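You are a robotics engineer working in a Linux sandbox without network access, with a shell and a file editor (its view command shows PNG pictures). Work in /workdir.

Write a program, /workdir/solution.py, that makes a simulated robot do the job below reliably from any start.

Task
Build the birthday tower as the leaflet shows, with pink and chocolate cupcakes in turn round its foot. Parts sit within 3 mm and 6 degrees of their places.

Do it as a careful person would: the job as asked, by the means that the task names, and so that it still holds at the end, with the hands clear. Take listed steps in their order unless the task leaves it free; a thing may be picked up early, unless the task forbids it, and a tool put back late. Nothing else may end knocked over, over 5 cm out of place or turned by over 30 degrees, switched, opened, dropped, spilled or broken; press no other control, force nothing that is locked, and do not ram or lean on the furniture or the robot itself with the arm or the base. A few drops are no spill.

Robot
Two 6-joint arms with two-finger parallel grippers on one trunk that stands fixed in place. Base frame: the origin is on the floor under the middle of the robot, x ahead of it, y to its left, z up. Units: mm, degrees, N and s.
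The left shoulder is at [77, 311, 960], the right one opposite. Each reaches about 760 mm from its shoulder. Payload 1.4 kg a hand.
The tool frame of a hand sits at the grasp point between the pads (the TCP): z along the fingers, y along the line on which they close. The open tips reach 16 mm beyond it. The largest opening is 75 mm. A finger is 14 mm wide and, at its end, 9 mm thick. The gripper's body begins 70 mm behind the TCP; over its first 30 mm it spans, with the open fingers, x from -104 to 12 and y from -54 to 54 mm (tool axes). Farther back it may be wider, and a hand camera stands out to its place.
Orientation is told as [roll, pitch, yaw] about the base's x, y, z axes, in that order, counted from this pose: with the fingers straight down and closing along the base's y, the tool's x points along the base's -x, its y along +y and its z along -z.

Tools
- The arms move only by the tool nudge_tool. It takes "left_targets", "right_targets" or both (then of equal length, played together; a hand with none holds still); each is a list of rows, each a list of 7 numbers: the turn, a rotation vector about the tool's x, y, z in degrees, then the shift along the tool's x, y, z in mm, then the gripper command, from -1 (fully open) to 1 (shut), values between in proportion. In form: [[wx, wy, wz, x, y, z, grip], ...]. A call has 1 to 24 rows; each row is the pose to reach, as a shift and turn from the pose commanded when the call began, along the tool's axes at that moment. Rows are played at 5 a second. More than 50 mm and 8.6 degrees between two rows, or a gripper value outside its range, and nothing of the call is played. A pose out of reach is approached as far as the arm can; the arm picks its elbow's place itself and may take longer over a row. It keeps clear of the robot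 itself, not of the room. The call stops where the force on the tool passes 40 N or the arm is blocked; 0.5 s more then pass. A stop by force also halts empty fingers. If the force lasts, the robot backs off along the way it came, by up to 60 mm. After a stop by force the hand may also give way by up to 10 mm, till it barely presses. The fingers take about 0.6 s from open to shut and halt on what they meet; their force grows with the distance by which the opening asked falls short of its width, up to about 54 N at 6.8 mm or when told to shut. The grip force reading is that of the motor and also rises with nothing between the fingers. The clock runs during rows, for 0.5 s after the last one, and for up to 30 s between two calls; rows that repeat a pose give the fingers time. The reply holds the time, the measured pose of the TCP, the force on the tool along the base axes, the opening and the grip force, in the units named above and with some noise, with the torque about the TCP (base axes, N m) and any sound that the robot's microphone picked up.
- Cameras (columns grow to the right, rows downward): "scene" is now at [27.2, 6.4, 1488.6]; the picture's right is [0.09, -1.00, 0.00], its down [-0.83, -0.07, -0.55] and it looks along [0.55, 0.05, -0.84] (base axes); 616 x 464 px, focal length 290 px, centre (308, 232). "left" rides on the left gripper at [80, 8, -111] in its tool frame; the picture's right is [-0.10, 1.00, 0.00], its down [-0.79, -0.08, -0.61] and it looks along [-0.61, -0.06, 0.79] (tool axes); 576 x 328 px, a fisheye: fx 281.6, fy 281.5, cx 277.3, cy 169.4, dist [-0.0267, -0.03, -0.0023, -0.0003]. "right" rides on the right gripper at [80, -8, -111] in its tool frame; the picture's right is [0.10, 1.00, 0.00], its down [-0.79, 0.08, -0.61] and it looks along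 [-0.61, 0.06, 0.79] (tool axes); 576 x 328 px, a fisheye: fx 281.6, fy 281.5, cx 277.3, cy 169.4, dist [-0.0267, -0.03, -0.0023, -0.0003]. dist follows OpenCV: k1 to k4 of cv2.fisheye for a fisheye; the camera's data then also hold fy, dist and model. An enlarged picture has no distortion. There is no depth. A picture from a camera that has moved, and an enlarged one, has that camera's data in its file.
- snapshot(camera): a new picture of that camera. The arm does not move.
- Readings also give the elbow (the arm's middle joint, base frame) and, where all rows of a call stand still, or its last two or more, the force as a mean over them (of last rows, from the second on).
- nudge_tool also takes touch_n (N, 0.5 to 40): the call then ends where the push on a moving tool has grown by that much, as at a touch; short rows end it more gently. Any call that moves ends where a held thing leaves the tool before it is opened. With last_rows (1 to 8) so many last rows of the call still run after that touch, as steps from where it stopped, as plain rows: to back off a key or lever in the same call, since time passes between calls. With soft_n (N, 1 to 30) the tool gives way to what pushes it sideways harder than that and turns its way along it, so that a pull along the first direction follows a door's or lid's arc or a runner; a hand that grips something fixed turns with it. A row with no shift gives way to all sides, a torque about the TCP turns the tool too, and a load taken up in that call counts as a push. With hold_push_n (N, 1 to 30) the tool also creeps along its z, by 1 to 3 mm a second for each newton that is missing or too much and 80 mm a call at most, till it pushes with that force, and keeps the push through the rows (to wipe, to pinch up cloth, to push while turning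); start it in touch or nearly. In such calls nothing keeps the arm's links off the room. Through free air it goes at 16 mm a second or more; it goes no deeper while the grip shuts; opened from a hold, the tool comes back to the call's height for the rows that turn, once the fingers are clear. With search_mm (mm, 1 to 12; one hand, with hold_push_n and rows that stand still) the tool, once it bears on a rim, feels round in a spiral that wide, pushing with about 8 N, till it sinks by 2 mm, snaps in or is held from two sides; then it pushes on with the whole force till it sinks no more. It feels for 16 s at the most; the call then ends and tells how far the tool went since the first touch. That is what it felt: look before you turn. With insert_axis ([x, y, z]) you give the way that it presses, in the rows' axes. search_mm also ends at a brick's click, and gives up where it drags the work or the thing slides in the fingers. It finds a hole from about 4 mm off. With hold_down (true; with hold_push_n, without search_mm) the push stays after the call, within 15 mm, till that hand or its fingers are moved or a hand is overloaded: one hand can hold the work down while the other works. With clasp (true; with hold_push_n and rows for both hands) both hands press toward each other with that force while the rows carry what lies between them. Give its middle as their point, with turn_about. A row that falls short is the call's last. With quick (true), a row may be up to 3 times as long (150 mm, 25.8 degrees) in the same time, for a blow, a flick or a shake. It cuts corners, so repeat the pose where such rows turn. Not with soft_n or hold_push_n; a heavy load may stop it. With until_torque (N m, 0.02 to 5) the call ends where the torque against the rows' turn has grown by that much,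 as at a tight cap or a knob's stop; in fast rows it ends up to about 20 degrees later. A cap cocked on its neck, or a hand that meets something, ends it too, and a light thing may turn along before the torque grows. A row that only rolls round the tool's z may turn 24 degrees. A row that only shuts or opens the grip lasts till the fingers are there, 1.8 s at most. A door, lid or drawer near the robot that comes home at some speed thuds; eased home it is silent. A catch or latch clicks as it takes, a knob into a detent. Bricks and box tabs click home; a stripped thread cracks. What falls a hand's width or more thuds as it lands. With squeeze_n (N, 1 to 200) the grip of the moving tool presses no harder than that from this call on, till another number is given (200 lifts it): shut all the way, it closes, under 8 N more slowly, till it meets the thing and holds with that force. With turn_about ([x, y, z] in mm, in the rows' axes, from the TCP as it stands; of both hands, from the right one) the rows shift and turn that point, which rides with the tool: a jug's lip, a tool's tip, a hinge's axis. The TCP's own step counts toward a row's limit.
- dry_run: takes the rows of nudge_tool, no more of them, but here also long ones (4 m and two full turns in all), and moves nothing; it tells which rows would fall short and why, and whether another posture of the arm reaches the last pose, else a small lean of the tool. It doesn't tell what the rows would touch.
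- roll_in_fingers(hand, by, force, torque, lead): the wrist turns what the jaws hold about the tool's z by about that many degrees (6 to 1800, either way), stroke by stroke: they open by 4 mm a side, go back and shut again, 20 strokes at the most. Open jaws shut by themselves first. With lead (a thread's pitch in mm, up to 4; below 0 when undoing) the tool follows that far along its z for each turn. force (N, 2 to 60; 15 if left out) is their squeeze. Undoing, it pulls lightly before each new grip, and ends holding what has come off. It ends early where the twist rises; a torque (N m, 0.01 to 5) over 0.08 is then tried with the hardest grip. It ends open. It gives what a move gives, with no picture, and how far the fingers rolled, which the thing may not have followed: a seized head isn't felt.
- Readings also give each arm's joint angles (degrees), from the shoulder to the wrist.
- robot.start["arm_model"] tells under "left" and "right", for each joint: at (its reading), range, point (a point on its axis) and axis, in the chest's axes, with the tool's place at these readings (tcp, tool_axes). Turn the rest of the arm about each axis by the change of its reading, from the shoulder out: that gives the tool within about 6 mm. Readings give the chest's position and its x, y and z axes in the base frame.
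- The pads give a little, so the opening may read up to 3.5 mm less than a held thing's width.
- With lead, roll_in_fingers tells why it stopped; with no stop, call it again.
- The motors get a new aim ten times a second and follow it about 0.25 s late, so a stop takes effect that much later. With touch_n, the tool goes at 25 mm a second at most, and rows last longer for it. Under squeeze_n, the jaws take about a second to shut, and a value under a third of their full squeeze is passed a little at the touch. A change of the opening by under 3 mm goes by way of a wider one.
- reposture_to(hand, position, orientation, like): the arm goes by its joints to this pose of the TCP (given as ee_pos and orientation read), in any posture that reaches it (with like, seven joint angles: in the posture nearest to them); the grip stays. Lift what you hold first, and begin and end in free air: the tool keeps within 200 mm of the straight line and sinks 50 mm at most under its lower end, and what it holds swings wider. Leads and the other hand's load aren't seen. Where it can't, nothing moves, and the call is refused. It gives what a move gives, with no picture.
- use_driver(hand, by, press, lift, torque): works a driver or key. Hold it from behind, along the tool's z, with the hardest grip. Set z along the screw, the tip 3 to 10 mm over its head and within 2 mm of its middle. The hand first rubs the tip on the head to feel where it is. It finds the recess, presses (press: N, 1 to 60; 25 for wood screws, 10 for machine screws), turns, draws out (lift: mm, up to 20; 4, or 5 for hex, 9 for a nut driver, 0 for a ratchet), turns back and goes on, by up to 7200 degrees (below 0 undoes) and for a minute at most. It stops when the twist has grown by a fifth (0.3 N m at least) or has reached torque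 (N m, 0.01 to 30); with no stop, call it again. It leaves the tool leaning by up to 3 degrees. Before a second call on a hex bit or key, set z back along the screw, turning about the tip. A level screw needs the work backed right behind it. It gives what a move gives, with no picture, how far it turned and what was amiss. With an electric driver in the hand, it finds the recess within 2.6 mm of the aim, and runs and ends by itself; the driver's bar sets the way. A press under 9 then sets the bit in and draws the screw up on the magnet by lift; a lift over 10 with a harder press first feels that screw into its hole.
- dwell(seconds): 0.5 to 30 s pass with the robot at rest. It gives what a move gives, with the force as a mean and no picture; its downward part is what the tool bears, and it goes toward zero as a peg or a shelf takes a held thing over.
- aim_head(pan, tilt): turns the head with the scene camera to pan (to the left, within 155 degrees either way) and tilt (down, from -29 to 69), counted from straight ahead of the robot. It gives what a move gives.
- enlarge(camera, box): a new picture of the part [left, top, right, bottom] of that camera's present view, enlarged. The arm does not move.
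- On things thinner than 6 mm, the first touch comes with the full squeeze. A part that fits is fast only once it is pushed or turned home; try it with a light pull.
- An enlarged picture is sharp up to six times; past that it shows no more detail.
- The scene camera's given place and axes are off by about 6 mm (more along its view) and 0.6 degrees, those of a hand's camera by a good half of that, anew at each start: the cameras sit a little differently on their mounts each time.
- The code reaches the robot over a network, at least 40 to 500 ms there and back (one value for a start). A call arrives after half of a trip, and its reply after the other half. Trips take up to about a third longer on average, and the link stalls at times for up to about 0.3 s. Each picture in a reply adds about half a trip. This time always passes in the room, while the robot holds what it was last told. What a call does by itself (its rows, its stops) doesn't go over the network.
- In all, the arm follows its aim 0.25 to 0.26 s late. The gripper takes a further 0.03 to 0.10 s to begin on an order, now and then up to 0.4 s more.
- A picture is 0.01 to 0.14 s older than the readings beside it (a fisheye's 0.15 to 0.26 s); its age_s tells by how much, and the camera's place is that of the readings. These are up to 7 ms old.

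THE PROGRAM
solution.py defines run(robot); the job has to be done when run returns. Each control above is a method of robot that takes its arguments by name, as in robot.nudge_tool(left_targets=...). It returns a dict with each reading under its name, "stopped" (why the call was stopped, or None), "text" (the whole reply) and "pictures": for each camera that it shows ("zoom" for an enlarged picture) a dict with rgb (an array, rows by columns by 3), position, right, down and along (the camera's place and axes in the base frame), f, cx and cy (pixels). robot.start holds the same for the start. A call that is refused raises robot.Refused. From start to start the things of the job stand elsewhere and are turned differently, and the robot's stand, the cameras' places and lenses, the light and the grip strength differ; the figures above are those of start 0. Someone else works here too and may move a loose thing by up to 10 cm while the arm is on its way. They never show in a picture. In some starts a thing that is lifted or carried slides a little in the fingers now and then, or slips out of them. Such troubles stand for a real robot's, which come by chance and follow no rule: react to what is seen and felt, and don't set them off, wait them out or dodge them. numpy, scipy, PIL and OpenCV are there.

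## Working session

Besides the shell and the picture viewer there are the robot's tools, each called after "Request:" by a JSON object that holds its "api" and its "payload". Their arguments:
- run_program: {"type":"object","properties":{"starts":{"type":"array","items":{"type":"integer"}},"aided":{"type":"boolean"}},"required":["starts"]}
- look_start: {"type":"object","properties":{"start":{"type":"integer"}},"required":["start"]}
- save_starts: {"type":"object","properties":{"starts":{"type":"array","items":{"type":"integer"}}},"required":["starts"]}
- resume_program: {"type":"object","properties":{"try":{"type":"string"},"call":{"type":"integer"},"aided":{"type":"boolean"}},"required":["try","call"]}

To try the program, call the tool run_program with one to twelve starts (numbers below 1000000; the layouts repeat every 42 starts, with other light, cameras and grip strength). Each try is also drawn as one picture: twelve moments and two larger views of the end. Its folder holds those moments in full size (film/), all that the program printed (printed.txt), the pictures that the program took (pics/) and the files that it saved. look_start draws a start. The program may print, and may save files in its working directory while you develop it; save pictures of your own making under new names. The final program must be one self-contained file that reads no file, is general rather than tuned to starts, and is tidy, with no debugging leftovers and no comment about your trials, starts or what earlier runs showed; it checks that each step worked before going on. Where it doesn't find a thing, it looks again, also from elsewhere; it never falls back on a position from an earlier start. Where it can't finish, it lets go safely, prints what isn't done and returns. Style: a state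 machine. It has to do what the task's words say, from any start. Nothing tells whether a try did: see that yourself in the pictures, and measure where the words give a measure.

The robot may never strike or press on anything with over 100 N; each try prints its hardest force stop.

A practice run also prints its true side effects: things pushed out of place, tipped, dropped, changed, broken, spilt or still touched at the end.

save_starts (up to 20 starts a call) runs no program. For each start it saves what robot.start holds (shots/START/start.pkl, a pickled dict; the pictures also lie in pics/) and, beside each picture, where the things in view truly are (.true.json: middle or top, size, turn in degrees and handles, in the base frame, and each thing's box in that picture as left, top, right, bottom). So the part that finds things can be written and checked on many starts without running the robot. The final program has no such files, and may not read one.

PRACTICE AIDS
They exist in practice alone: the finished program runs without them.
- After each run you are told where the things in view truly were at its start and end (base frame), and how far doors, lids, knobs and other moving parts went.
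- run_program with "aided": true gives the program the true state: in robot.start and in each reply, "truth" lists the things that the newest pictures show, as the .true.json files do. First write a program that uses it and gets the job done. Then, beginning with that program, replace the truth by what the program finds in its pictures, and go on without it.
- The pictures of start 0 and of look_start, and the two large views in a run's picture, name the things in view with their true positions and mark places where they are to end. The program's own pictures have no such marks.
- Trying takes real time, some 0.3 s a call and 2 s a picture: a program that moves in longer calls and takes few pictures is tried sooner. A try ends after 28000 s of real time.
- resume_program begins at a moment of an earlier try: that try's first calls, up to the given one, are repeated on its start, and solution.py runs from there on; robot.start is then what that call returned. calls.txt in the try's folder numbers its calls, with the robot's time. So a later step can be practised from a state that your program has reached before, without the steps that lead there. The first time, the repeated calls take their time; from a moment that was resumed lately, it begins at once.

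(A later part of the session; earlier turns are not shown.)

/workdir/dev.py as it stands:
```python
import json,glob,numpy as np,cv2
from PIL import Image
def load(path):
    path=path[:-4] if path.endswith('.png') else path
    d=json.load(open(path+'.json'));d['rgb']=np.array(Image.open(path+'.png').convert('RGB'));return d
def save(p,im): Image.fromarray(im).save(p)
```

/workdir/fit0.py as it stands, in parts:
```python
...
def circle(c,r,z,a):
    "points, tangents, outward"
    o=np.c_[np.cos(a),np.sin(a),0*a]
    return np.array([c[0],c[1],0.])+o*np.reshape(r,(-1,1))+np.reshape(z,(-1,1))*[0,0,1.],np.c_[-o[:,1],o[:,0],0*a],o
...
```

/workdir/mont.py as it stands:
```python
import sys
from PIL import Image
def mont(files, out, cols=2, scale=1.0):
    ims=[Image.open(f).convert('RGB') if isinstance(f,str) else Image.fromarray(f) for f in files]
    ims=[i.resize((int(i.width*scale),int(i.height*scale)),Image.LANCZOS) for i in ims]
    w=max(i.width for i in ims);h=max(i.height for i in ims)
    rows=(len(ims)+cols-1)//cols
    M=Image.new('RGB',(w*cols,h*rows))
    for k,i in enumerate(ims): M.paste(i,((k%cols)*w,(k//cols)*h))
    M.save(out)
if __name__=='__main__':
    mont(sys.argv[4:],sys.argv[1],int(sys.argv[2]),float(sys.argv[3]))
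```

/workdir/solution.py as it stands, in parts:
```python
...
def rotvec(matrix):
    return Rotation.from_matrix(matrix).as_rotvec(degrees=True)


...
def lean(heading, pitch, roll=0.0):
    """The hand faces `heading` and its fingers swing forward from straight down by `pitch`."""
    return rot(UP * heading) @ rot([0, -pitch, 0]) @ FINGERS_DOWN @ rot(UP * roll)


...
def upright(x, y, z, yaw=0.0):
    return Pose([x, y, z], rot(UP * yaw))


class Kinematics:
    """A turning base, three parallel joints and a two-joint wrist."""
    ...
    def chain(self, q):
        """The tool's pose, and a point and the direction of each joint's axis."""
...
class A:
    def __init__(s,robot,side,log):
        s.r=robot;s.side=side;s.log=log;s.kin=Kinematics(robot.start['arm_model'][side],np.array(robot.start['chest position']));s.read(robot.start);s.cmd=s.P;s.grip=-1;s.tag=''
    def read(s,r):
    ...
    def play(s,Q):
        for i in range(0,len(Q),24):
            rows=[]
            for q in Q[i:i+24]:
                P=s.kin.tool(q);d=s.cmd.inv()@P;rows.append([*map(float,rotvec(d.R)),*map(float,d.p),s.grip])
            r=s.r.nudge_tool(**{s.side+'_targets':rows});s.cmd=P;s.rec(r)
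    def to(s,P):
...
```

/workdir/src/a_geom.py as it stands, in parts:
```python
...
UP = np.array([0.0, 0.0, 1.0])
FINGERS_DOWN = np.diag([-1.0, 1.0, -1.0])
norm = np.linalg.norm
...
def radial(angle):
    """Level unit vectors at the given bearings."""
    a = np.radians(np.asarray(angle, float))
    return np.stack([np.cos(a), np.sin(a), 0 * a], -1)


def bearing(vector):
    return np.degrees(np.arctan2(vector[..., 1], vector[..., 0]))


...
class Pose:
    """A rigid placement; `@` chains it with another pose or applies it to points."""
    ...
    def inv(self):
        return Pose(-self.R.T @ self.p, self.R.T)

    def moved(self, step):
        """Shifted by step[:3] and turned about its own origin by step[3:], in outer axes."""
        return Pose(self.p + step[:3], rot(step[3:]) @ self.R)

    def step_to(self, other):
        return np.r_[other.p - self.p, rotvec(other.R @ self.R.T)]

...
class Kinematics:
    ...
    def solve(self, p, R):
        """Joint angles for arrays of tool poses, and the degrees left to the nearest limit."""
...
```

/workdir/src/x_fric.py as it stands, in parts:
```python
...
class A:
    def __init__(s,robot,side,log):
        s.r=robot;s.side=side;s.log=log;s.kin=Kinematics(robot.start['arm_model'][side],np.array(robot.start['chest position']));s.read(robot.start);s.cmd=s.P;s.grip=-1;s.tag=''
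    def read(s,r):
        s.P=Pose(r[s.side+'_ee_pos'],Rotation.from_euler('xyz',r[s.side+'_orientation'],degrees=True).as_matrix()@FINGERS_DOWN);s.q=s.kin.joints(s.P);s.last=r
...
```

View /workdir/tmp/a.png

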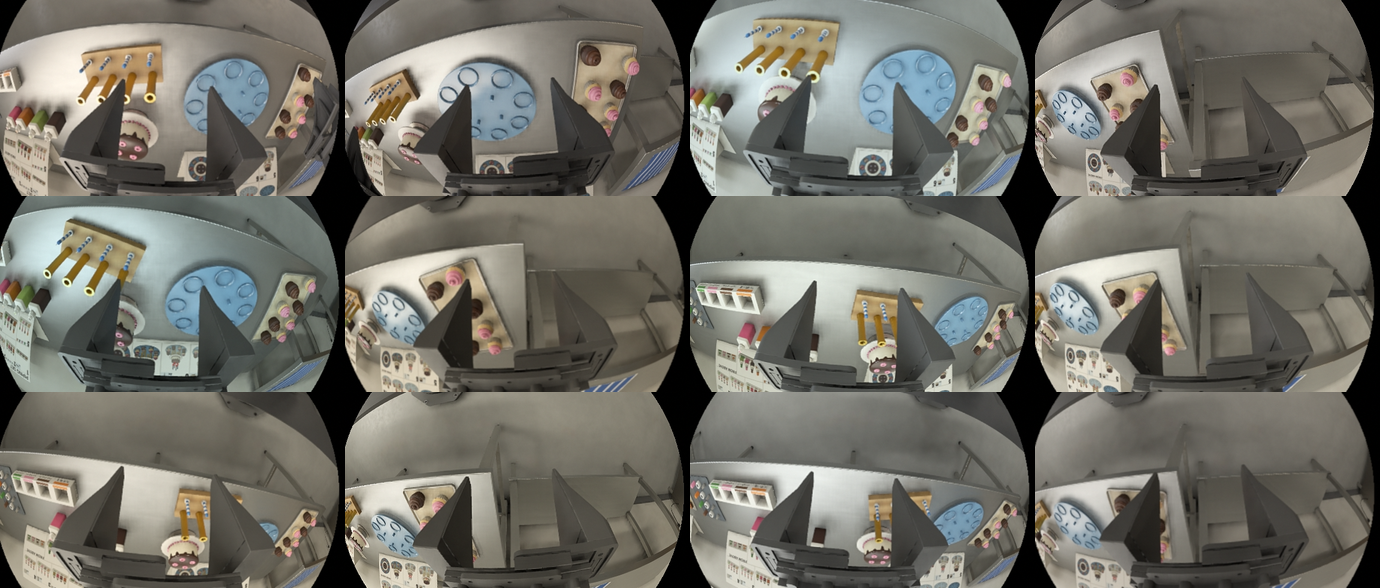

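```bash
cd /workdir; cat > src/b_view.py <<'E'
# ---------------------------------------------------------------- pictures

def ramp(value, low, high):
    return np.clip((value - low) / (high - low), 0, 1)


def sample(image, pixels):
    flat = pixels.reshape(-1, 2).astype(np.float32)
    grid = np.resize(flat, (len(flat) // 1024 + 1, 1024, 2))
    values = cv2.remap(image, grid, None, cv2.INTER_LINEAR, borderMode=cv2.BORDER_REPLICATE)
    return values.ravel()[:len(flat)].reshape(pixels.shape[:-1])


def camera_pose(picture):
    axes = np.array([picture['right'], picture['down'], picture['along']]).T
    return Pose(picture['position'], Rotation.from_matrix(axes).as_matrix())


def colour_cast(picture):
    """The mean tint of a wide picture, most of which shows grey furniture and floor."""
    pixels = cv2.blur(picture['rgb'].astype(np.float32), (5, 5))[::4, ::4].reshape(-1, 3)
    pixels = pixels[(pixels.min(1) > 50) & (pixels.max(1) < 240)]
    return np.median(pixels / pixels.mean(1, keepdims=True), 0)


def to_pixels(lens, points):
    flat = points[..., :2] / np.maximum(points[..., 2:], 1)
    if lens.get('model') == 'fisheye':
        reach = norm(flat, axis=-1, keepdims=True) + 1e-9
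        angle = np.arctan(reach)
        flat = flat / reach * angle * np.polyval([*lens['dist'][::-1], 1], angle ** 2)
    return flat * lens['f'] + [lens['cx'] - 0.5, lens['cy'] - 0.5]


class View:
    """A picture from a known place, as maps of lightness, of tints and of the things' colours."""

    CONTRAST = {'light': 0.08, 'blue': 0.04, 'yellow': 0.05, 'rosy': 0.025}

    def __init__(self, picture, pose, cast):
        self.lens, self.pose = picture, pose
        image = cv2.GaussianBlur(picture['rgb'].astype(np.float32), (0, 0), 0.8) / cast
        r, g, b = cv2.split(image)
        mean, red = (r + g + b) / 3, (r - g) / (r + g + 20)
        blue, yellow = (b - r) / (b + r + 20), (g - b) / (g + b + 20)
        rosy = (r + b - 2 * g) / (r + b + 2 * g + 40)
        self.tints = {'light': np.log(mean + 12), 'blue': blue, 'yellow': yellow, 'rosy': rosy}
        self.colours = {
            'any': np.ones_like(mean),
            'cool': ramp(blue, -0.03, 0.02),
            'blue': ramp(blue, 0.06, 0.14),
            'gold': ramp(yellow, 0.25, 0.38),
            'cream': ramp(yellow, 0.1, 0.16) * ramp(mean, 60, 90),
            'pink': ramp(rosy, 0.05, 0.09) * ramp(red, 0.08, 0.14) * ramp(yellow, 0.03, -0.01),
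            'brown': ramp(red, 0.04, 0.09) * ramp(rosy, 0.0, 0.02) * ramp(yellow, -0.02, 0.02)
                     * ramp(yellow, 0.3, 0.2) * ramp(mean, 130, 95),
            'white': ramp(np.hypot(blue, rosy), 0.17, 0.1) * ramp(mean, 70, 110),
            'dark': ramp(mean, 130, 100) * ramp(abs(blue), 0.3, 0.2),
        }
        self.covered = np.zeros_like(mean)
        self.responses = {}

    def project(self, points):
        return to_pixels(self.lens, (points - self.pose.p) @ self.pose.R)

    def cover(self, points):
        """Marks the hull of these points as hiding whatever lies behind it."""
        hull = cv2.convexHull(np.clip(self.project(points), -4000, 4000).astype(np.int32))
        cv2.fillConvexPoly(self.covered, hull, 1.0)

    def shows(self, pixels):
        height, width = self.covered.shape
        inside = (pixels > 3).all(-1) & (pixels < [width - 4, height - 4]).all(-1)
        return inside & (sample(self.covered, pixels) < 0.5)

    def response(self, style, sector, spread):
        """How well an edge of this style, facing one of 12 sectors, is met within `spread` px."""
        key = style, sector, spread
        if key not in self.responses:
            tint, sign, colour = style
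            dx, dy = radial(sector * 30)[:2]
            size = self.covered.shape[::-1]

            def shifted(image, by):
                return cv2.warpAffine(image, np.array([[1, 0, -by * dx], [0, 1, -by * dy]]), size,
                                      borderMode=cv2.BORDER_REPLICATE)

            rise = shifted(self.tints[tint], 1.5) - shifted(self.tints[tint], -1.5)
            met = ramp((sign * rise if sign else abs(rise)) / self.CONTRAST[tint], 0.4, 1.5)
            met *= shifted(self.colours[colour], 2.5)
            self.responses[key] = cv2.dilate(met, np.ones((spread, spread), np.uint8))
        return self.responses[key]


class Outline:
    """Points on a model's edges as one camera sees them.

    An edge's style is (tint, sign, colour): going inward the tint rises (+1), falls (-1) or does
    either (0), and just inside lies that colour.
    """

    def __init__(self, view, model, pose):
        edges = model(pose.inv() @ view.pose.p)
        self.view = view
        self.points, along, inward = (np.concatenate([e[i] for e in edges]) for i in (1, 2, 3))
        self.styles = list(dict.fromkeys(e[0] for e in edges))
        self.style = np.concatenate([[self.styles.index(e[0])] * len(e[1]) for e in edges])
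        self.pixels = view.project(pose @ self.points)
        self.along = view.project(pose @ (self.points + 0.1 * along)) - self.pixels
        self.along /= norm(self.along, axis=1)[:, None] + 1e-9
        across = self.along[:, ::-1] * [-1, 1]
        inside = view.project(pose @ (self.points + 0.1 * inward)) - self.pixels
        self.normals = across * np.where((across * inside).sum(1) < 0, -1, 1)[:, None]

    def match(self, clouds, spread):
        """The share of the outline that meets edges, for each placement of its points."""
        pixels = self.view.project(clouds)
        shown = self.view.shows(pixels)
        sectors = np.round(bearing(self.normals) / 30).astype(int) % 12
        met = np.zeros(shown.shape)
        for style, sector in set(zip(self.style, sectors)):
            chosen = (self.style == style) & (sectors == sector)
            met[:, chosen] = sample(self.view.response(self.styles[style], sector, spread), pixels[:, chosen])
        return (met * shown).sum(1) / np.maximum(shown.sum(1), 0.3 * len(sectors))

    def trace(self, reach):
        """The pixel of the best edge within `reach` px of each point, and its weight."""
        steps = np.arange(-reach - 3, reach + 4.0)
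        lines = self.pixels[:, None] + self.normals[:, None] * steps[:, None]
        rise, gate = np.zeros((2, len(lines), len(steps) - 2))
        for index, (tint, sign, colour) in enumerate(self.styles):
            chosen = self.style == index
            profile = sum(sample(self.view.tints[tint], lines[chosen] + side * self.along[chosen, None])
                          for side in (-1.2, 0, 1.2)) / (3 * View.CONTRAST[tint])
            slope = profile[:, 2:] - profile[:, :-2]
            rise[chosen] = sign * slope if sign else abs(slope)
            gate[chosen] = sample(self.view.colours[colour], lines[chosen, 2:] + 1.5 * self.normals[chosen, None])
        peaks = (rise[:, 1:-1] >= rise[:, 2:]) & (rise[:, 1:-1] > rise[:, :-2]) & (gate[:, 1:-1] > 0.3)
        score = peaks * np.sqrt(np.maximum(rise[:, 1:-1], 0)) * np.exp(-(steps[2:-2] / reach) ** 2 / 2)
        row, best = np.arange(len(lines)), score.argmax(1)
        before, top, after = (rise[row, best + k] for k in range(3))
        offset = steps[best + 2] + np.clip((before - after) / 2 / np.minimum(before - 2 * top + after, -1e-9), -0.5, 0.5)
        weight = np.minimum(top, 1) * (top > 0.3) * (score[row, best] > 0) * self.view.shows(self.pixels)
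        return self.pixels + self.normals * offset[:, None], weight


class Sighting:
    """A model's pose fitted to a view, held near `prior` by the spreads in `slack`.

    `share` tells how much of the visible outline lies on edges, `information` how firmly the
    picture alone fixes the pose.
    """

    def __init__(self, view, model, pose, slack, reaches=(8, 5, 3, 2), prior=None):
        prior = prior or pose
        stiffness = np.diag(np.asarray(slack, float) ** -2) if np.ndim(slack) == 1 else np.linalg.inv(slack)
        for reach in reaches:
            outline = Outline(view, model, pose)
            found, strength = outline.trace(reach)
            for narrowing in 0.7 ** np.arange(4):
                points = pose @ outline.points
                pixels = view.project(points)
                miss = ((found - pixels) * outline.normals).sum(1)
                slope = np.stack([((view.project(points + d) - pixels) * outline.normals).sum(1)
                                  for d in np.eye(3) * 0.01], 1) / 0.01
                slope = np.c_[slope, np.radians(np.cross(points - pose.p, slope))]
                weight = strength / (1 + (miss / max(0.7, 0.45 * reach * narrowing)) ** 2) ** 2
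                self.information = slope.T @ (slope * weight[:, None])
                pull = slope.T @ (weight * miss) + stiffness @ pose.step_to(prior)
                pose = pose.moved(np.linalg.solve(self.information + stiffness, pull))
        self.pose, self.outline, self.miss = pose, outline, miss
        self.met = (abs(miss) < 1.3) & (strength > 0)
        self.share = self.met.sum() / max(view.shows(outline.pixels).sum(), 0.2 * len(miss))


def grid(reach, step):
    """Level shifts that fill a disc."""
    ticks = np.arange(-(reach // step), reach // step + 1) * step
    shifts = np.stack([*np.meshgrid(ticks, ticks), np.zeros((len(ticks),) * 2)], -1).reshape(-1, 3)
    return shifts[norm(shifts, axis=1) <= reach]


def sweep(view, model, guess, reach, step, turns=(0,), count=3):
    """The poses near a guess, up to `reach` aside, at which the outline matches best."""
    shifts, ranked = grid(reach, step), []
    scale = view.lens['f'] / max((guess.p - view.pose.p) @ view.pose.R[:, 2], 60)
    for turn in turns:
        pose = guess.moved(np.r_[0, 0, 0, UP * turn])
        outline = Outline(view, model, pose)
        scores = outline.match(pose @ outline.points + shifts[:, None], int(step * scale / 2) * 2 + 1)
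        for _ in range(count):
            best = scores.argmax()
            ranked.append((scores[best], pose + shifts[best]))
            scores[norm(shifts - shifts[best], axis=1) < 2.5 * step] = 0
    return [pose for _, pose in sorted(ranked, key=lambda entry: -entry[0])[:count]]


E
cat > src/c_models.py <<'E'
# ---------------------------------------------------------------- the things

TABLE = 740.0
DECK = 762.0            # top of the stand, and of the rack
STAND_RADIUS = 127.2
RINGS = 98.0 * radial(np.arange(8) * 45)        # odd ones are in line with the pegs
PEGS = 45.25 * radial(45 + np.arange(4) * 90)
PEG_HEIGHT = 16.0
ORIGIN = np.zeros(3)


def arc(style, centre, radius, height, angles):
    """A level circle's edge at the given bearings; inward is toward its middle."""
    out = radial(angles).reshape(-1, 3)
    return style, centre + out * radius + UP * height, np.cross(UP, out), -out


def flanks(style, eye, centre, lower, upper, count):
    """Both side edges of a cone that runs between two (radius, height) pairs."""
    (r0, z0), (r1, z1) = lower, upper
    sight = eye - centre
    facing = (r0 + (r1 - r0) * (sight[2] - z0) / (z1 - z0)) / max(norm(sight[:2]), 1)
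    out = radial(bearing(sight) + np.degrees(np.arccos(np.clip(facing, -1, 1))) * np.repeat([-1, 1], count))
    share = np.tile((np.arange(count) + 0.5) / count, 2)[:, None]
    along = out * (r1 - r0) + UP * (z1 - z0)
    return style, centre + out * r0 + UP * z0 + along * share, along / norm(along[0]), -out


def stand_model(eye):
    lit = 'light', 1, 'cool'
    angles = np.arange(0, 360, 3.0)
    toward = radial(angles) @ eye
    edges = [arc(('blue', 1, 'blue'), ORIGIN, STAND_RADIUS, -0.3, angles[toward < 118]),
             arc(('blue', 1, 'blue'), ORIGIN, STAND_RADIUS, -2.3, angles[toward > 132])]
    angles = np.arange(0, 360, 10.0)
    for ring in RINGS:
        toward = radial(angles) @ (eye - ring)
        edges += [arc(lit, ring, 24.0, 5.2, angles[toward - 23 > 0.3 * eye[2]]),
                  arc(lit, ring, 19.3, 0.0, angles[18 - toward > 0.3 * eye[2]])]
    for peg in PEGS:
        edges += [flanks(('light', -1, 'cool'), eye, peg, (4.3, 1), (4.3, 11.5), 7),
                  arc(lit, peg, 2.35, PEG_HEIGHT, bearing(eye - peg) + np.linspace(-80, 80, 7))]
    return edges


def fingers_model(gap):
    """The outline of both fingertips in the tool's frame, as the hand's camera sees it."""
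    def model(_):
        edges, share = [], np.linspace(0.1, 0.9, 8)[:, None]
        for side in (-1, 1):
            corners = FINGERTIP * [1, side, 1] + [0, side * gap / 2, 0]
            for start, end in zip(corners, corners[1:]):
                points = start + share * (end - start)
                along = np.tile((end - start) / norm(end - start), (len(share), 1))
                edges.append((('light', -1, 'dark'), points, along, corners.mean(0) - points))
        return edges
    return model


FINGERTIP = np.array([[-12.0, 0.0, 3.0], [-3.0, 0.3, 14.0], [4.0, 0.8, 16.0], [4.0, 4.2, 16.0], [4.0, 7.0, 0.0]])


E
cat > devlib.py <<'E'
import pickle,glob,sys,time,os
for _f in sorted(glob.glob('/workdir/src/[a-k]_*.py')): exec(compile(open(_f).read(),_f,'exec'))
from dev import *
from mont import mont
np.set_printoptions(precision=2,suppress=True,linewidth=200)
def start(s): return pickle.load(open(f'/workdir/shots/{s}/start.pkl','rb'))
def tool_read(r,side): return Pose(r[side+'_ee_pos'],Rotation.from_euler('xyz',r[side+'_orientation'],degrees=True).as_matrix()@FINGERS_DOWN)
def draw(view,sights,k=1,rgb=None,rad=1.2):
    im=cv2.resize(view.lens['rgb'] if rgb is None else rgb,None,fx=k,fy=k,interpolation=cv2.INTER_CUBIC)
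    for s in sights:
        u=view.project(s.pose@s.outline.points)
        for p,m,o in zip(u,s.met,view.shows(u)):
            if o: cv2.circle(im,tuple(int(x) for x in (p*k+(k-1)/2)*16),int(16*rad),(0,255,0) if m else (255,0,0),-1,cv2.LINE_AA,4)
    return im
def crop(im,view,pts,k=1,pad=25):
    u=view.project(np.array(pts))*k;a=np.maximum(u.min(0)-pad,0).astype(int);b=(u.max(0)+pad).astype(int)
    return im[a[1]:b[1],a[0]:b[0]]
E
cat > t1.py <<'E'
from devlib import *
ims=[];D=[]
for s in range(20):
  st=start(s)
  for side in ('right','left'):
    p=st['pictures'][side];T=tool_read(st,side);v=View(p,T.inv()@camera_pose(p),colour_cast(p));m=fingers_model(st[side+'_finger_gap'])
    o=Outline(v,m,Pose());sh=np.array([[x,y,z] for x in range(-10,11,2) for y in range(-10,11,1) for z in range(-10,11,2)],float)
    sc=o.match(o.points+sh[:,None],1)-1e-4*(sh**2).sum(1);P=Pose(sh[sc.argmax()])
    f=Sighting(v,m,P,[4,4,4,.3,.3,.3],(3,2,2),Pose())
    D.append([*(f.pose.p*[1,1 if side=='right' else -1,1]),f.share])
    if len(ims)<12: ims.append(draw(v,[f],4)[400:800,720:1520])
D=np.array(D);print(D.T);k=D[:,3]>0.5;print(D[k].mean(0),D[k].std(0),k.sum())
mont(ims,'tmp/a.png',3,0.6)
E
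export OMP_NUM_THREADS=1; python3 t1.py
```

```text
[[-2.57  4.52  1.03 -0.04 -0.94 -1.56  2.55  1.39  4.01 -5.66 -7.41 -0.4   1.26  0.73 -5.73  3.88  7.   -1.24 -4.07  3.35 -5.53  6.23 -2.97 -1.75  0.61 -2.36 -3.17  0.85 -5.61  3.23 -3.09  2.29
  -5.48  0.54  0.41  0.77  1.54 -2.19  0.06 -1.35]
 [-1.24  0.39 -0.68  1.17  1.41  3.24 -2.87 -0.15  1.    2.08 -3.58  1.65  5.25 -0.51  2.91 -0.53  1.52 -0.76 -1.98  0.55 -0.32  2.36  0.51  2.97  2.64 -1.79 -0.56 -0.77  0.59  0.28 -2.86 -1.28
   2.51 -2.91 -2.96  2.76 -3.74 -1.34 -0.8  -3.59]
 [ 3.85  0.98 -3.97  4.12 -0.48  5.96  2.11  3.5  -0.08  7.13  3.63  5.47 -0.73  1.64 -2.26  1.02 -4.38  3.79  5.55  5.04  9.64  1.5   7.45  6.63  2.69  3.64  3.44 -1.48  4.26 -2.49  5.36  2.5
   8.15  0.05  2.21  1.34 -4.39 -0.03  2.71  8.08]
 [ 1.    0.81  0.94  1.    0.92  0.95  0.94  0.92  0.98  1.    1.    0.77  0.92  0.83  0.92  0.83  0.89  1.    1.    0.97  0.91  0.75  0.88  0.75  0.86  0.81  1.    1.    0.77  0.69  0.91  1.
   0.92  0.67  1.    1.    0.89  0.91  0.81  0.88]]
[-0.42  0.01  2.58  0.9 ] [3.39 2.15 3.47 0.09] 40
```

View /workdir/tmp/a.png

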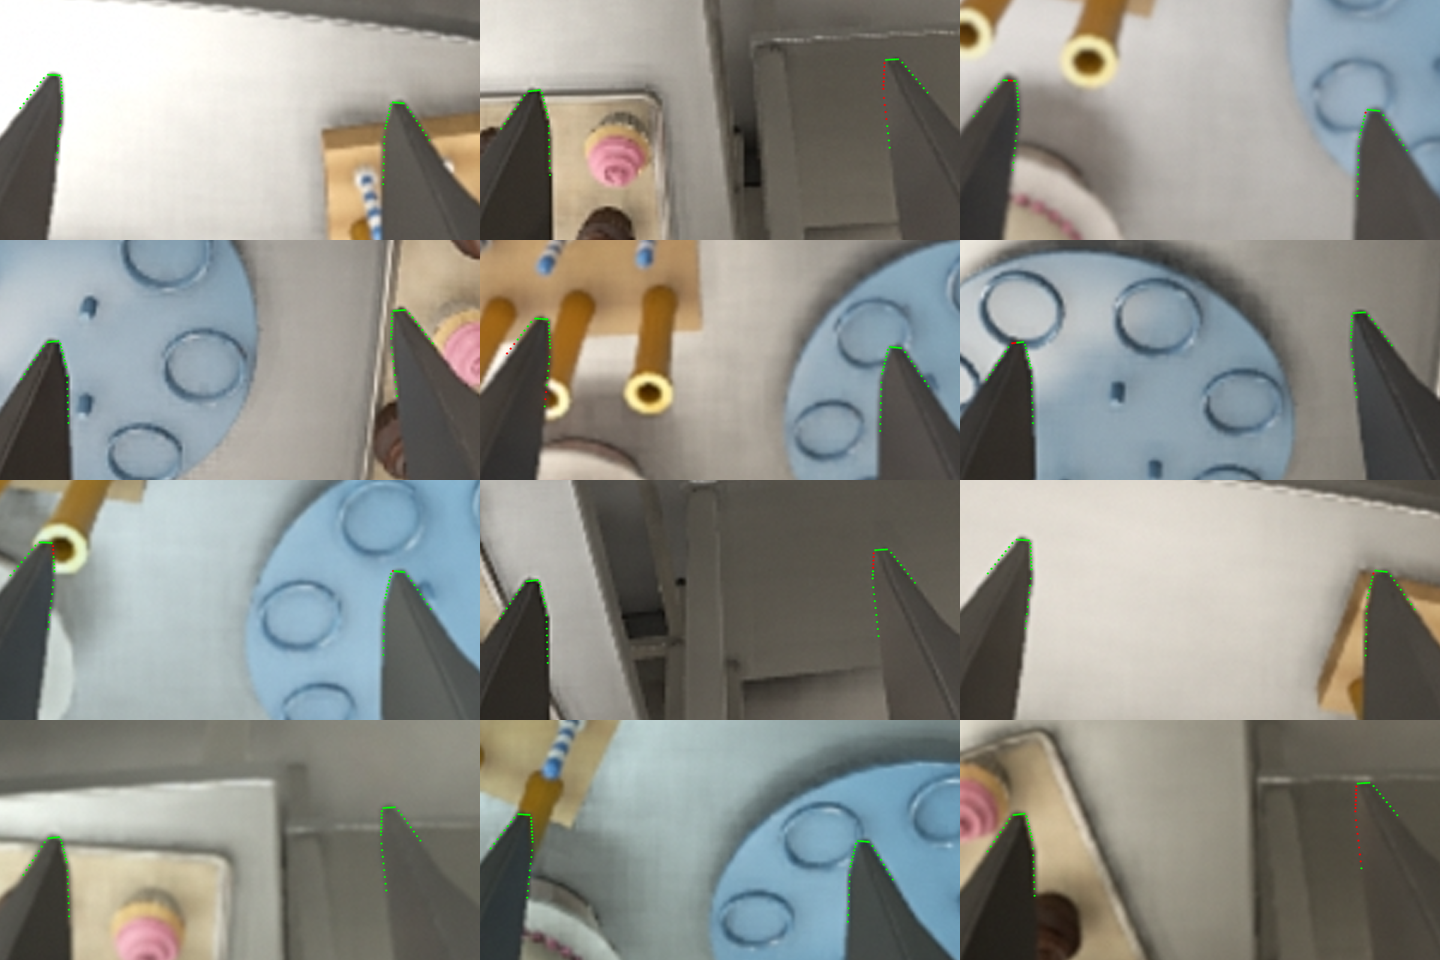

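```bash
cd /workdir; python3 - <<'E'
s=open('src/c_models.py').read()
s=s.replace("FINGERTIP = np.array([[-12.0, 0.0, 3.0], [-3.0, 0.3, 14.0], [4.0, 0.8, 16.0], [4.0, 4.2, 16.0], [4.0, 7.0, 0.0]])\n",
"FINGERTIP = np.array([[-11.0, -0.4, 3.7], [-2.0, -0.2, 14.7], [5.0, 0.3, 16.7], [5.0, 3.7, 16.7], [5.0, 6.5, 0.7]])\n"
"FINGER_HULL = np.array([[7, -1, 18], [7, 6, 18], [-7, -1, 18], [7, 35, -48], [-95, -1, -48], [7, -1, -70]])\n")
open('src/c_models.py','w').write(s)
E
cat > src/d_robot.py <<'E'
# ---------------------------------------------------------------- cameras and arms

class Setback(Exception):
    """A step didn't work as planned; it may be tried again."""


class Gauge:
    """A Kalman filter over the errors of the joints and camera mounts, and the stand's place."""

    JOINTS = {'left': slice(0, 6), 'right': slice(12, 18)}
    MOUNTS = {'left': slice(6, 12), 'right': slice(18, 24), 'scene': slice(24, 30)}
    STAND = slice(30, 33)
    JOINT_SCATTER = 0.08

    def __init__(self):
        arm = [1.5, 1.5, 1.5, 3, 3, 3, 2.2, 2.2, 4, 0.3, 0.3, 0.3]
        self.state = np.zeros(33)
        self.spread = np.diag(np.square(arm + arm + [5, 5, 9, 0.6, 0.6, 0.6] + [100, 100, 45]))

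    def stand(self, state=None):
        x, y, yaw = (self.state if state is None else state)[self.STAND]
        return upright(x, y, DECK, yaw)

    def shift_stand(self, pose, doubt):
        self.state[self.STAND] = [*pose.p[:2], pose.yaw]
        self.spread[self.STAND, self.STAND] += np.eye(3) * doubt ** 2

    def learn(self, misfit, information, joints=None):
        """Takes in one sighting; misfit(state) is the step from the expected pose to the seen one."""
        state = self.state
        for _ in range(3):
            miss = misfit(state)
            slope = np.array([miss - misfit(state + d) for d in np.eye(33) * 1e-3]).T / 1e-3
            noise = np.linalg.inv(information + np.eye(6) * 1e-4) + np.diag([0.2] * 3 + [0.05] * 3) ** 2
            if joints:
                noise += slope[:, joints] @ slope[:, joints].T * self.JOINT_SCATTER ** 2
            gain = self.spread @ slope.T @ np.linalg.inv(slope @ self.spread @ slope.T + noise)
            state = self.state + gain @ (miss + slope @ (state - self.state))
        self.state, self.spread = state, self.spread - gain @ slope @ self.spread
        if joints:
            self.spread[joints, joints] += np.eye(6) * 0.02 ** 2


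class Camera:
    def __init__(self, robot, gauge, name, picture):
        self.robot, self.gauge, self.name = robot, gauge, name
        self.lens, self.cast = picture, colour_cast(picture)
        self.mount = camera_pose(picture)

    def eye(self, state=None):
        errors = (self.gauge.state if state is None else state)[Gauge.MOUNTS[self.name]]
        return self.mount @ Pose().moved(errors)

    def look(self, centres, radius):
        """An enlarged view of the balls of this radius round the given points."""
        points = np.reshape(centres, (-1, 1, 3)) + radius * np.r_[np.eye(3), -np.eye(3)]
        pixels = to_pixels(self.lens, self.eye().inv() @ points.reshape(-1, 3))
        frame = np.array(self.lens['rgb'].shape[1::-1])
        low, high = np.clip([pixels.min(0), pixels.max(0)], 0, frame)
        size = np.minimum(np.clip((high - low).max(), 96, 420), frame)
        corner = np.clip((low + high - size) / 2, 0, frame - size)
        reply = self.robot.enlarge(camera=self.name, box=[int(v) for v in (*corner, *(corner + size))])
        return View(reply['pictures']['zoom'], self.eye(), self.cast)

    def learn_stand(self, sighting):
        seen = sighting.outline.view.pose.inv() @ sighting.pose
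        self.gauge.learn(lambda state: self.gauge.stand(state).step_to(self.eye(state) @ seen),
                         sighting.information, Gauge.JOINTS.get(self.name))


class Arm(Camera):
    """An arm with its camera. Poses are true ones: joint errors and friction are made up for."""

    FRICTION = np.array([0.24, 0.72, 0.62, 0.5, 0.45, 0.33])    # degrees that a moving joint trails
    BACKLASH = np.array([0.13, 0.05, 0.05, 0.07, 0.03, 0.07])
    GIVE = np.degrees(1e-3 / np.array([80.0, 80, 80, 10, 10, 10]))    # degrees per N mm
    OPENING = 75.0

    def __init__(self, robot, gauge, name):
        super().__init__(robot, gauge, name, robot.start['pictures'][name])
        self.kinematics = Kinematics(robot.start['arm_model'][name], np.array(robot.start['chest position']))
        self.motors, self.play, self.sag = None, np.zeros(6), np.zeros(6)
        self.grip, self.load, self.held = -1.0, None, None
        self.read(robot.start)
        self.command = self.reading
        self.mount = self.reading.inv() @ self.mount

    def read(self, reply):
        turn = Rotation.from_euler('xyz', reply[self.name + '_orientation'], degrees=True).as_matrix()
        self.reading = Pose(reply[self.name + '_ee_pos'], turn @ FINGERS_DOWN)
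        self.gap = reply[self.name + '_finger_gap']
        motors = self.kinematics.joints(self.reading)
        if self.motors is not None:
            self.play = np.clip(self.play + motors - self.motors, -self.BACKLASH, self.BACKLASH)
        self.motors = motors

    def joints(self, state=None):
        return self.motors - self.play + (self.gauge.state if state is None else state)[Gauge.JOINTS[self.name]]

    @property
    def pose(self):
        return self.kinematics.tool(self.joints())

    def eye(self, state=None):
        return self.kinematics.tool(self.joints(state)) @ super().eye(state)

    def look(self, centres, radius):
        view = super().look(centres, radius)
        for side in (-1, 1):
            view.cover(self.pose @ ((FINGER_HULL + [0, self.gap / 2, 0]) * [1, side, 1]))
        return view

    def learn_fingers(self):
        """Finds where the camera sits from the open fingertips; False if they don't stand out."""
        model, tool = fingers_model(self.gap), self.pose
        view = super().look(tool @ [[0, -40, 10], [0, 40, 10]], 18)
        outline = Outline(view, model, tool)
        shifts = (grid(9, 1) + UP * np.arange(-12, 13, 3)[:, None, None]).reshape(-1, 3) @ view.pose.R.T
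        guess = tool + shifts[outline.match(tool @ outline.points + shifts[:, None], 5).argmax()]
        sighting = Sighting(view, model, guess, [5, 5, 5, 0.3, 0.3, 0.3], (6, 4, 3), tool)
        if sighting.share < 0.6:
            return False
        seen = view.pose.inv() @ sighting.pose
        self.gauge.learn(lambda state: tool.step_to(tool @ Camera.eye(self, state) @ seen), sighting.information)
        return True

    def droop(self, joints):
        """How far the joints give under the carried load, which is (weight, place in the tool)."""
        if self.load is None:
            return np.zeros(6)
        tool, points, axes = self.kinematics.chain(joints)
        return self.GIVE * (np.cross(axes, tool @ self.load[1] - points) @ UP) * -self.load[0]

    def send(self, aims, **options):
        """Plays a list of commanded joint angles, in rows short enough for the robot."""
        poses, last = [], self.command
        for aim in aims:
            step = last.step_to(self.kinematics.tool(aim))
            count = int(max(norm(step[:3]) / 48, norm(step[3:]) / 8.3)) + 1
            poses += [last.moved(step * (k + 1) / count) for k in range(count)]
            last = poses[-1]
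        for first in range(0, len(poses), 24):
            batch = poses[first:first + 24]
            moves = [self.command.inv() @ pose for pose in batch]
            rows = [[*map(float, rotvec(m.R)), *map(float, m.p), float(self.grip)] for m in moves]
            reply = self.robot.nudge_tool(**{self.name + '_targets': rows}, **options)
            self.read(reply)
            self.command = self.reading if reply['stopped'] else batch[-1]
            if reply['stopped']:
                raise Setback(f"the {self.name} arm was stopped: {reply['stopped']}")

    def follow(self, path, free=True):
        """Runs through true joint angles, leading each joint by its friction the way it moves."""
        start = self.joints()
        anchor, way, aims = start.copy(), np.zeros(6), []
        for index, joints in enumerate(path):
            ahead = path[min(index + 1, len(path) - 1)]
            moving = abs(ahead - anchor) > 0.06
            way[moving], anchor[moving] = np.sign(ahead - anchor)[moving], ahead[moving]
            lead = self.sag + self.droop(joints)
            if not index:
                aims.append(self.motors + lead + 0.8 * self.FRICTION * way)
            travel = joints - start - self.play + (self.BACKLASH + self.FRICTION) * way
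            aims.append(self.motors + lead + travel * abs(way))
        self.send(aims)
        if free:
            self.sag += 0.5 * abs(way) * (aims[-1] - self.motors - lead - self.FRICTION * way)

    def line(self, start, goal, count):
        """Joint angles along a straight, eased move."""
        step, ticks = start.step_to(goal), np.arange(1, count + 1) / count
        poses = [start.moved(step * t * t * (3 - 2 * t)) for t in ticks]
        return self.kinematics.solve(np.array([p.p for p in poses]), np.array([p.R for p in poses]))

    def move(self, goal, speed=150.0, free=True):
        step = self.pose.step_to(goal)
        path, room = self.line(self.pose, goal, int(5 * max(norm(step[:3]) / speed, norm(step[3:]) / 25)) + 2)
        if room.min() < -8:
            raise Setback(f'the {self.name} arm cannot reach there')
        self.follow(path, free)

    def settle(self, goal, point=ORIGIN, tolerance=0.8, tries=7):
        """Brings a point of the tool to its goal, moving the few joints that do it most surely."""
        weights = np.array([1, 1, 0.6, 0.8, 0.8, 0.4])
        for _ in range(tries):
            tool, points, axes = self.kinematics.chain(self.joints())
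            miss = weights * np.r_[goal @ point - tool @ point, tool.step_to(goal)[3:]]
            if norm(miss[:3]) < tolerance and norm(miss[3:]) < 0.9:
                return
            slope = weights[:, None] * np.c_[np.radians(np.cross(axes, tool @ point - points)), axes].T
            options = []
            for subset in range(1, 64):
                used = slope * (subset >> np.arange(6) & 1)
                turn = np.linalg.lstsq(used, miss, rcond=None)[0]
                cost = ((miss - used @ turn) ** 2).sum() + ((0.1 * used) ** 2).sum() + 0.05 * turn @ turn
                options.append((cost, turn))
            turn = min(options, key=lambda option: option[0])[1]
            count = int(abs(turn).max() / 0.5) + 2
            self.follow(self.joints() + turn * np.arange(1, count + 1)[:, None] / count)

    def set_gap(self, gap, squeeze=200):
        self.grip = 1 - 2 * gap / self.OPENING
        self.send([self.motors + self.sag + self.droop(self.joints())] * 4, squeeze_n=squeeze)

    def rehome(self, pose):
        """Goes to a pose in free air by an absolute command, from which later rows are counted."""
        joints = self.kinematics.joints(pose)
        angles = Rotation.from_matrix(pose.R @ FINGERS_DOWN).as_euler('xyz', degrees=True)
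        self.read(self.robot.reposture_to(hand=self.name, position=pose.p.tolist(), orientation=angles.tolist(),
                                          like=np.insert(joints, 2, 0).tolist()))
        self.command, self.sag = pose, np.zeros(6)


E
cat > src/x_dev.py <<'E'
import pickle,time
NOTES=open('notes.txt','w')
def note(*a): print(*[np.round(x,2) if isinstance(x,(np.ndarray,float)) else x for x in a],file=NOTES,flush=True)
np.set_printoptions(precision=2,suppress=True,linewidth=200)
VIEWS=[]
_look=Camera.look
def _look2(self,c,r):
    v=_look(self,c,r)
    VIEWS.append(dict(cam=self.name,pose=(v.pose.p,v.pose.R),cast=self.cast,tag=TAG[0],tool=(self.pose.p,self.pose.R) if self.name!='scene' else None,gap=getattr(self,'gap',0),links=(self.motors-self.play) if self.name!='scene' else None,mount=(self.mount.p,self.mount.R)))
    pickle.dump(VIEWS,open('views.pkl','wb'));v.index=len(VIEWS)-1
    return v
Camera.look=_look2;TAG=['']
E
cat > src/x_exp1.py <<'E'
def find_stand(cam,guess,reach,turns):
    v=cam.look(guess.p,125);best=None
    for P in sweep(v,stand_model,guess,reach,4,turns,4):
        s=Sighting(v,stand_model,P,[30,30,30,6,6,10],(14,10,6,4,3,2))
        if best is None or s.share>best.share:best=s
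        if s.share>0.6:break
    note(cam.name,'stand',best.share,guess.step_to(best.pose));return best
def run(robot):
    G=Gauge();L=Arm(robot,G,'left');R=Arm(robot,G,'right');T=robot.start['truth']
    L.rehome(Pose([220,520,1020],lean(20,0)));R.rehome(Pose([220,-520,1020],lean(-20,0)))
    robot.aim_head(pan=0,tilt=55);S=Camera(robot,G,'scene',robot.snapshot(camera='scene')['pictures']['scene'])
    get=lambda n:[np.array(t['centre'],float) for t in T if n in t['name']]
    t=[t for t in T if 'stand' in t['name']][0];G.shift_stand(upright(*t['centre'][:2],DECK,t['yaw']),0)
    TAG[0]='stand';S.learn_stand(find_stand(S,G.stand(),20,(0,)))
    for A,sg in ((R,1),(L,-1)):
        c=G.stand().p;h0=bearing(c-A.kinematics.base)
        for k,(dh,pitch,back,z) in enumerate(((0,20,70,900),(50*sg,35,60,860),(-40*sg,30,60,870),(0,5,110,850))):
            P=Pose(c*[1,1,0]-radial(h0+dh)*back+UP*z,lean(h0+dh,pitch))
            if A.kinematics.solve(P.p,P.R)[1]<3:note('skip');continue
            A.move(P,200);TAG[0]='stand'
            s=find_stand(A,G.stand(),48 if k==0 else 16,(-6,-3,0,3,6) if k==0 else (0,))
            if s.share>0.4:A.learn_stand(s)
            if k==0:TAG[0]='fingers';note('fingers',A.learn_fingers(),G.state[G.MOUNTS[A.name]])
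        note(G.state,np.sqrt(np.diag(G.spread)))
        def visit(P,pts,r,tag):
            if A.kinematics.solve(P.p,P.R)[1]<3:note('skip',tag);return
            A.move(P);e=[A.pose.step_to(P)[:3]];n=robot.dwell(seconds=0.5)['time'];A.settle(P);note(tag,e[0],A.pose.step_to(P),robot.dwell(seconds=0.5)['time']-n,A.sag)
            TAG[0]=tag;A.look(pts,r)
        A.move(A.pose+UP*60)
        if A is R:
            pil=np.array(get('pillar'));can=np.array(get('candle'));u=pil[0]-can[0];u[2]=0;u/=norm(u);hr=bearing(u)
            for dh,p,z in ((0,25,900),(40,30,890),(-40,30,890)):
                visit(Pose(pil[1]*[1,1,0]+UP*z,lean(hr+dh,p)),[pil[1]+UP*40,pil[1]-UP*40],25,'pillar')
            for dh,p,z in ((0,25,870),(40,30,865),(-40,30,865)):
                A.move(A.pose+UP*(900-A.pose.p[2]))
                visit(Pose(can[1]*[1,1,0]+UP*z-radial(hr+dh)*15,lean(hr+dh,p)),[can[1]+UP*35,can[1]-UP*25],15,'candle')
            A.move(A.pose+UP*80)
            cake=pil.mean(0)+u*140
            for dh,p,z,b in ((0,25,920,110),(45,35,900,70),(-45,35,900,70),(0,45,900,30),(0,30,940,60)):
                visit(Pose(cake*[1,1,0]+UP*z-radial(hr+dh)*b,lean(hr+dh,p)),cake*[1,1,0]+UP*800,110,'cake')
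            A.move(Pose([380,-100,1050],lean(40,45)))
            for g,r in ((75,45),(75,-45),(20,-45),(20,45)):
                P=Pose([400,100,1120],lean(90,90,r));A.grip=1-2*g/75
                q0=A.joints();q1,room=A.kinematics.solve(P.p,P.R);note('room',room)
                A.follow(q0+(q1-q0)*np.linspace(0,1,20)[1:,None]);TAG[0]='hand';S.look(A.pose@[-10,0,-90],140);VIEWS[-1]['tool']=(A.pose.p,A.pose.R)
            A.grip=-1;A.rehome(Pose([220,-520,1020],lean(-20,0)))
        else:
            for n in ('pink','chocolate'):
                c=min(get(n),key=lambda c:c[0])
                for dh,p,z in ((0,20,860),(50,35,850),(-50,35,850)):
                    visit(Pose(c*[1,1,0]+UP*z,lean(dh,p)),c,45,n)
            A.move(A.pose+UP*80)
            # drag and turn the stand by its nearest ring
            St=G.stand();k=np.argmin((St@RINGS)[:,0]+np.abs((St@RINGS)[:,1]-St.p[1]-40)*0.3);ring=St@RINGS[k];P=Pose(ring+UP*17,lean(bearing(St.p-ring),10))
            P=P+(ring+UP*1.5-P@[0,0,16])
            A.move(P+UP*100);A.set_gap(62);A.move(P+UP*25);TAG[0]='stand';s=find_stand(A,St,8,(0,));P=s.pose@St.inv()@P
            A.settle(P+UP*8);A.move(P,20);A.settle(P);A.set_gap(0,30);note('ring gap',A.gap);A.look(ring,50)
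            D=upright(St.p[0]-90,St.p[1],DECK,St.yaw-50)@St.inv();goal=D@P;A.move(goal,50,False);note('drag',A.pose.step_to(goal),A.gap);A.settle(goal,tolerance=3,tries=2);note('drag',A.pose.step_to(goal));A.look(D@ring,50)
            A.set_gap(62);A.move(A.pose+UP*100);s=find_stand(A,D@St,30,(-20,-15,-10,-5,0,5,10,15,20));note(s.pose.p,s.pose.yaw)
            A.rehome(Pose([220,520,1020],lean(20,0)))
E
cat src/[a-k]_*.py src/x_dev.py src/x_exp1.py > solution.py
```

```text
(no output)
```

Request:
{"api": "run_program", "payload": {"starts": [2], "aided": true}}

```text
start 2: the program crashed; ended at 17 s after 7 calls; force stops 0; side effects: none; picture: runs/009_start2/film.png
truly, at the start (base frame, mm): blue tower stand middle [477.0, 53.0, 759.0], turned -81.0 degrees; pink cupcake middle [386.0, 426.0, 769.0], turned -89.0 degrees; chocolate cupcake middle [359.0, 305.0, 769.0], turned -14.0 degrees; pink cupcake middle [453.0, 322.0, 769.0], turned 91.0 degrees; chocolate cupcake middle [457.0, 400.0, 769.0], turned 138.0 degrees; pink cupcake middle [532.0, 397.0, 769.0], turned -175.0 degrees; chocolate cupcake middle [526.0, 294.0, 769.0], turned -136.0 degrees; pink cupcake middle [608.0, 393.0, 769.0], turned -81.0 degrees; chocolate cupcake middle [605.0, 315.0, 769.0], turned -34.0 degrees; gold pillar middle [404.0, -154.0, 809.0], turned -85.0 degrees; striped candle middle [354.0, -158.0, 786.0], turned -85.0 degrees; gold pillar middle [408.0, -202.0, 809.0], turned -85.0 degrees; striped candle middle [358.0, -206.0, 786.0], turned -85.0 degrees; gold pillar middle [412.0, -250.0, 809.0], turned -85.0 degrees; striped candle middle [362.0, -254.0, 786.0], turned -85.0 degrees; gold pillar middle [416.0, -298.0, 809.0], turned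 -85.0 degrees
truly, at the end (base frame, mm): blue tower stand middle [477.0, 53.0, 759.0], turned -81.0 degrees; pink cupcake middle [386.0, 426.0, 769.0], turned -89.0 degrees; chocolate cupcake middle [359.0, 305.0, 769.0], turned -14.0 degrees; pink cupcake middle [453.0, 322.0, 769.0], turned 91.0 degrees; chocolate cupcake middle [457.0, 400.0, 769.0], turned 138.0 degrees; pink cupcake middle [532.0, 397.0, 769.0], turned -175.0 degrees; chocolate cupcake middle [526.0, 294.0, 769.0], turned -136.0 degrees; pink cupcake middle [608.0, 393.0, 769.0], turned -81.0 degrees; chocolate cupcake middle [605.0, 315.0, 769.0], turned -34.0 degrees; gold pillar middle [404.0, -154.0, 809.0], turned -85.0 degrees; striped candle middle [354.0, -158.0, 786.0], turned -85.0 degrees; gold pillar middle [408.0, -202.0, 809.0], turned -85.0 degrees; striped candle middle [358.0, -206.0, 786.0], turned -85.0 degrees; gold pillar middle [412.0, -250.0, 809.0], turned -85.0 degrees; striped candle middle [362.0, -254.0, 786.0], turned -85.0 degrees; gold pillar middle [416.0, -298.0, 809.0], turned -85.0 degrees
Traceback (most recent call last):
  File "solution.py", line 650, in run
    s=find_stand(A,G.stand(),48 if k==0 else 16,(-6,-3,0,3,6) if k==0 else (0,))
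  File "solution.py", line 632, in find_stand
    for P in sweep(v,stand_model,guess,reach,4,turns,4):
             ~~~~~^^^^^^^^^^^^^^^^^^^^^^^^^^^^^^^^^^^^^
  File "solution.py", line 334, in sweep
    scores = outline.match(pose @ outline.points + shifts[:, None], int(step * scale / 2) * 2 + 1)
  File "solution.py", line 267, in match
    met[:, chosen] = sample(self.view.response(self.styles[style], sector, spread), pixels[:, chosen])
                                               ~~~~~~~~~~~^^^^^^^
TypeError: list indices must be integers or slices, not numpy.float64
```

```bash
cd /workdir; sed -i 's/self.style = np.concatenate(\[\[self.styles.index(e\[0\])\] \* len(e\[1\]) for e in edges\])/self.style = np.repeat([self.styles.index(e[0]) for e in edges], [len(e[1]) for e in edges])/' src/b_view.py; cat src/[a-k]_*.py src/x_dev.py src/x_exp1.py > solution.py; cat runs/009_start2/notes.txt
```

```text
scene stand 0.97 [ 4.98 -5.81 -5.86 -0.14 -0.09 -0.06]
```

Request:
{"api": "run_program", "payload": {"starts": [2], "aided": true}}

```text
start 2: the program ran to its end; ended at 270 s after 164 calls; force stops 0; side effects: none; picture: runs/010_start2/film.png
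truly, at the start (base frame, mm): blue tower stand middle [477.0, 53.0, 759.0], turned -81.0 degrees; pink cupcake middle [386.0, 426.0, 769.0], turned -89.0 degrees; chocolate cupcake middle [359.0, 305.0, 769.0], turned -14.0 degrees; pink cupcake middle [453.0, 322.0, 769.0], turned 91.0 degrees; chocolate cupcake middle [457.0, 400.0, 769.0], turned 138.0 degrees; pink cupcake middle [532.0, 397.0, 769.0], turned -175.0 degrees; chocolate cupcake middle [526.0, 294.0, 769.0], turned -136.0 degrees; pink cupcake middle [608.0, 393.0, 769.0], turned -81.0 degrees; chocolate cupcake middle [605.0, 315.0, 769.0], turned -34.0 degrees; gold pillar middle [404.0, -154.0, 809.0], turned -85.0 degrees; striped candle middle [354.0, -158.0, 786.0], turned -85.0 degrees; gold pillar middle [408.0, -202.0, 809.0], turned -85.0 degrees; striped candle middle [358.0, -206.0, 786.0], turned -85.0 degrees; gold pillar middle [412.0, -250.0, 809.0], turned -85.0 degrees; striped candle middle [362.0, -254.0, 786.0], turned -85.0 degrees; gold pillar middle [416.0, -298.0, 809.0], turned -85.0 degrees
truly, at the end (base frame, mm): blue tower stand middle [405.0, 48.0, 759.0], turned -128.0 degrees; pink cupcake middle [386.0, 426.0, 769.0], turned -89.0 degrees; chocolate cupcake middle [359.0, 305.0, 769.0], turned -14.0 degrees; pink cupcake middle [453.0, 322.0, 769.0], turned 91.0 degrees; chocolate cupcake middle [457.0, 400.0, 769.0], turned 138.0 degrees; pink cupcake middle [532.0, 397.0, 769.0], turned -175.0 degrees; chocolate cupcake middle [526.0, 294.0, 769.0], turned -136.0 degrees; pink cupcake middle [608.0, 393.0, 769.0], turned -81.0 degrees; chocolate cupcake middle [605.0, 315.0, 769.0], turned -34.0 degrees; gold pillar middle [404.0, -154.0, 809.0], turned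 -85.0 degrees; striped candle middle [354.0, -158.0, 786.0], turned -85.0 degrees; gold pillar middle [408.0, -202.0, 809.0], turned -85.0 degrees; striped candle middle [358.0, -206.0, 786.0], turned -85.0 degrees; gold pillar middle [412.0, -250.0, 809.0], turned -85.0 degrees; striped candle middle [362.0, -254.0, 786.0], turned -85.0 degrees; gold pillar middle [416.0, -298.0, 809.0], turned -85.0 degrees
```

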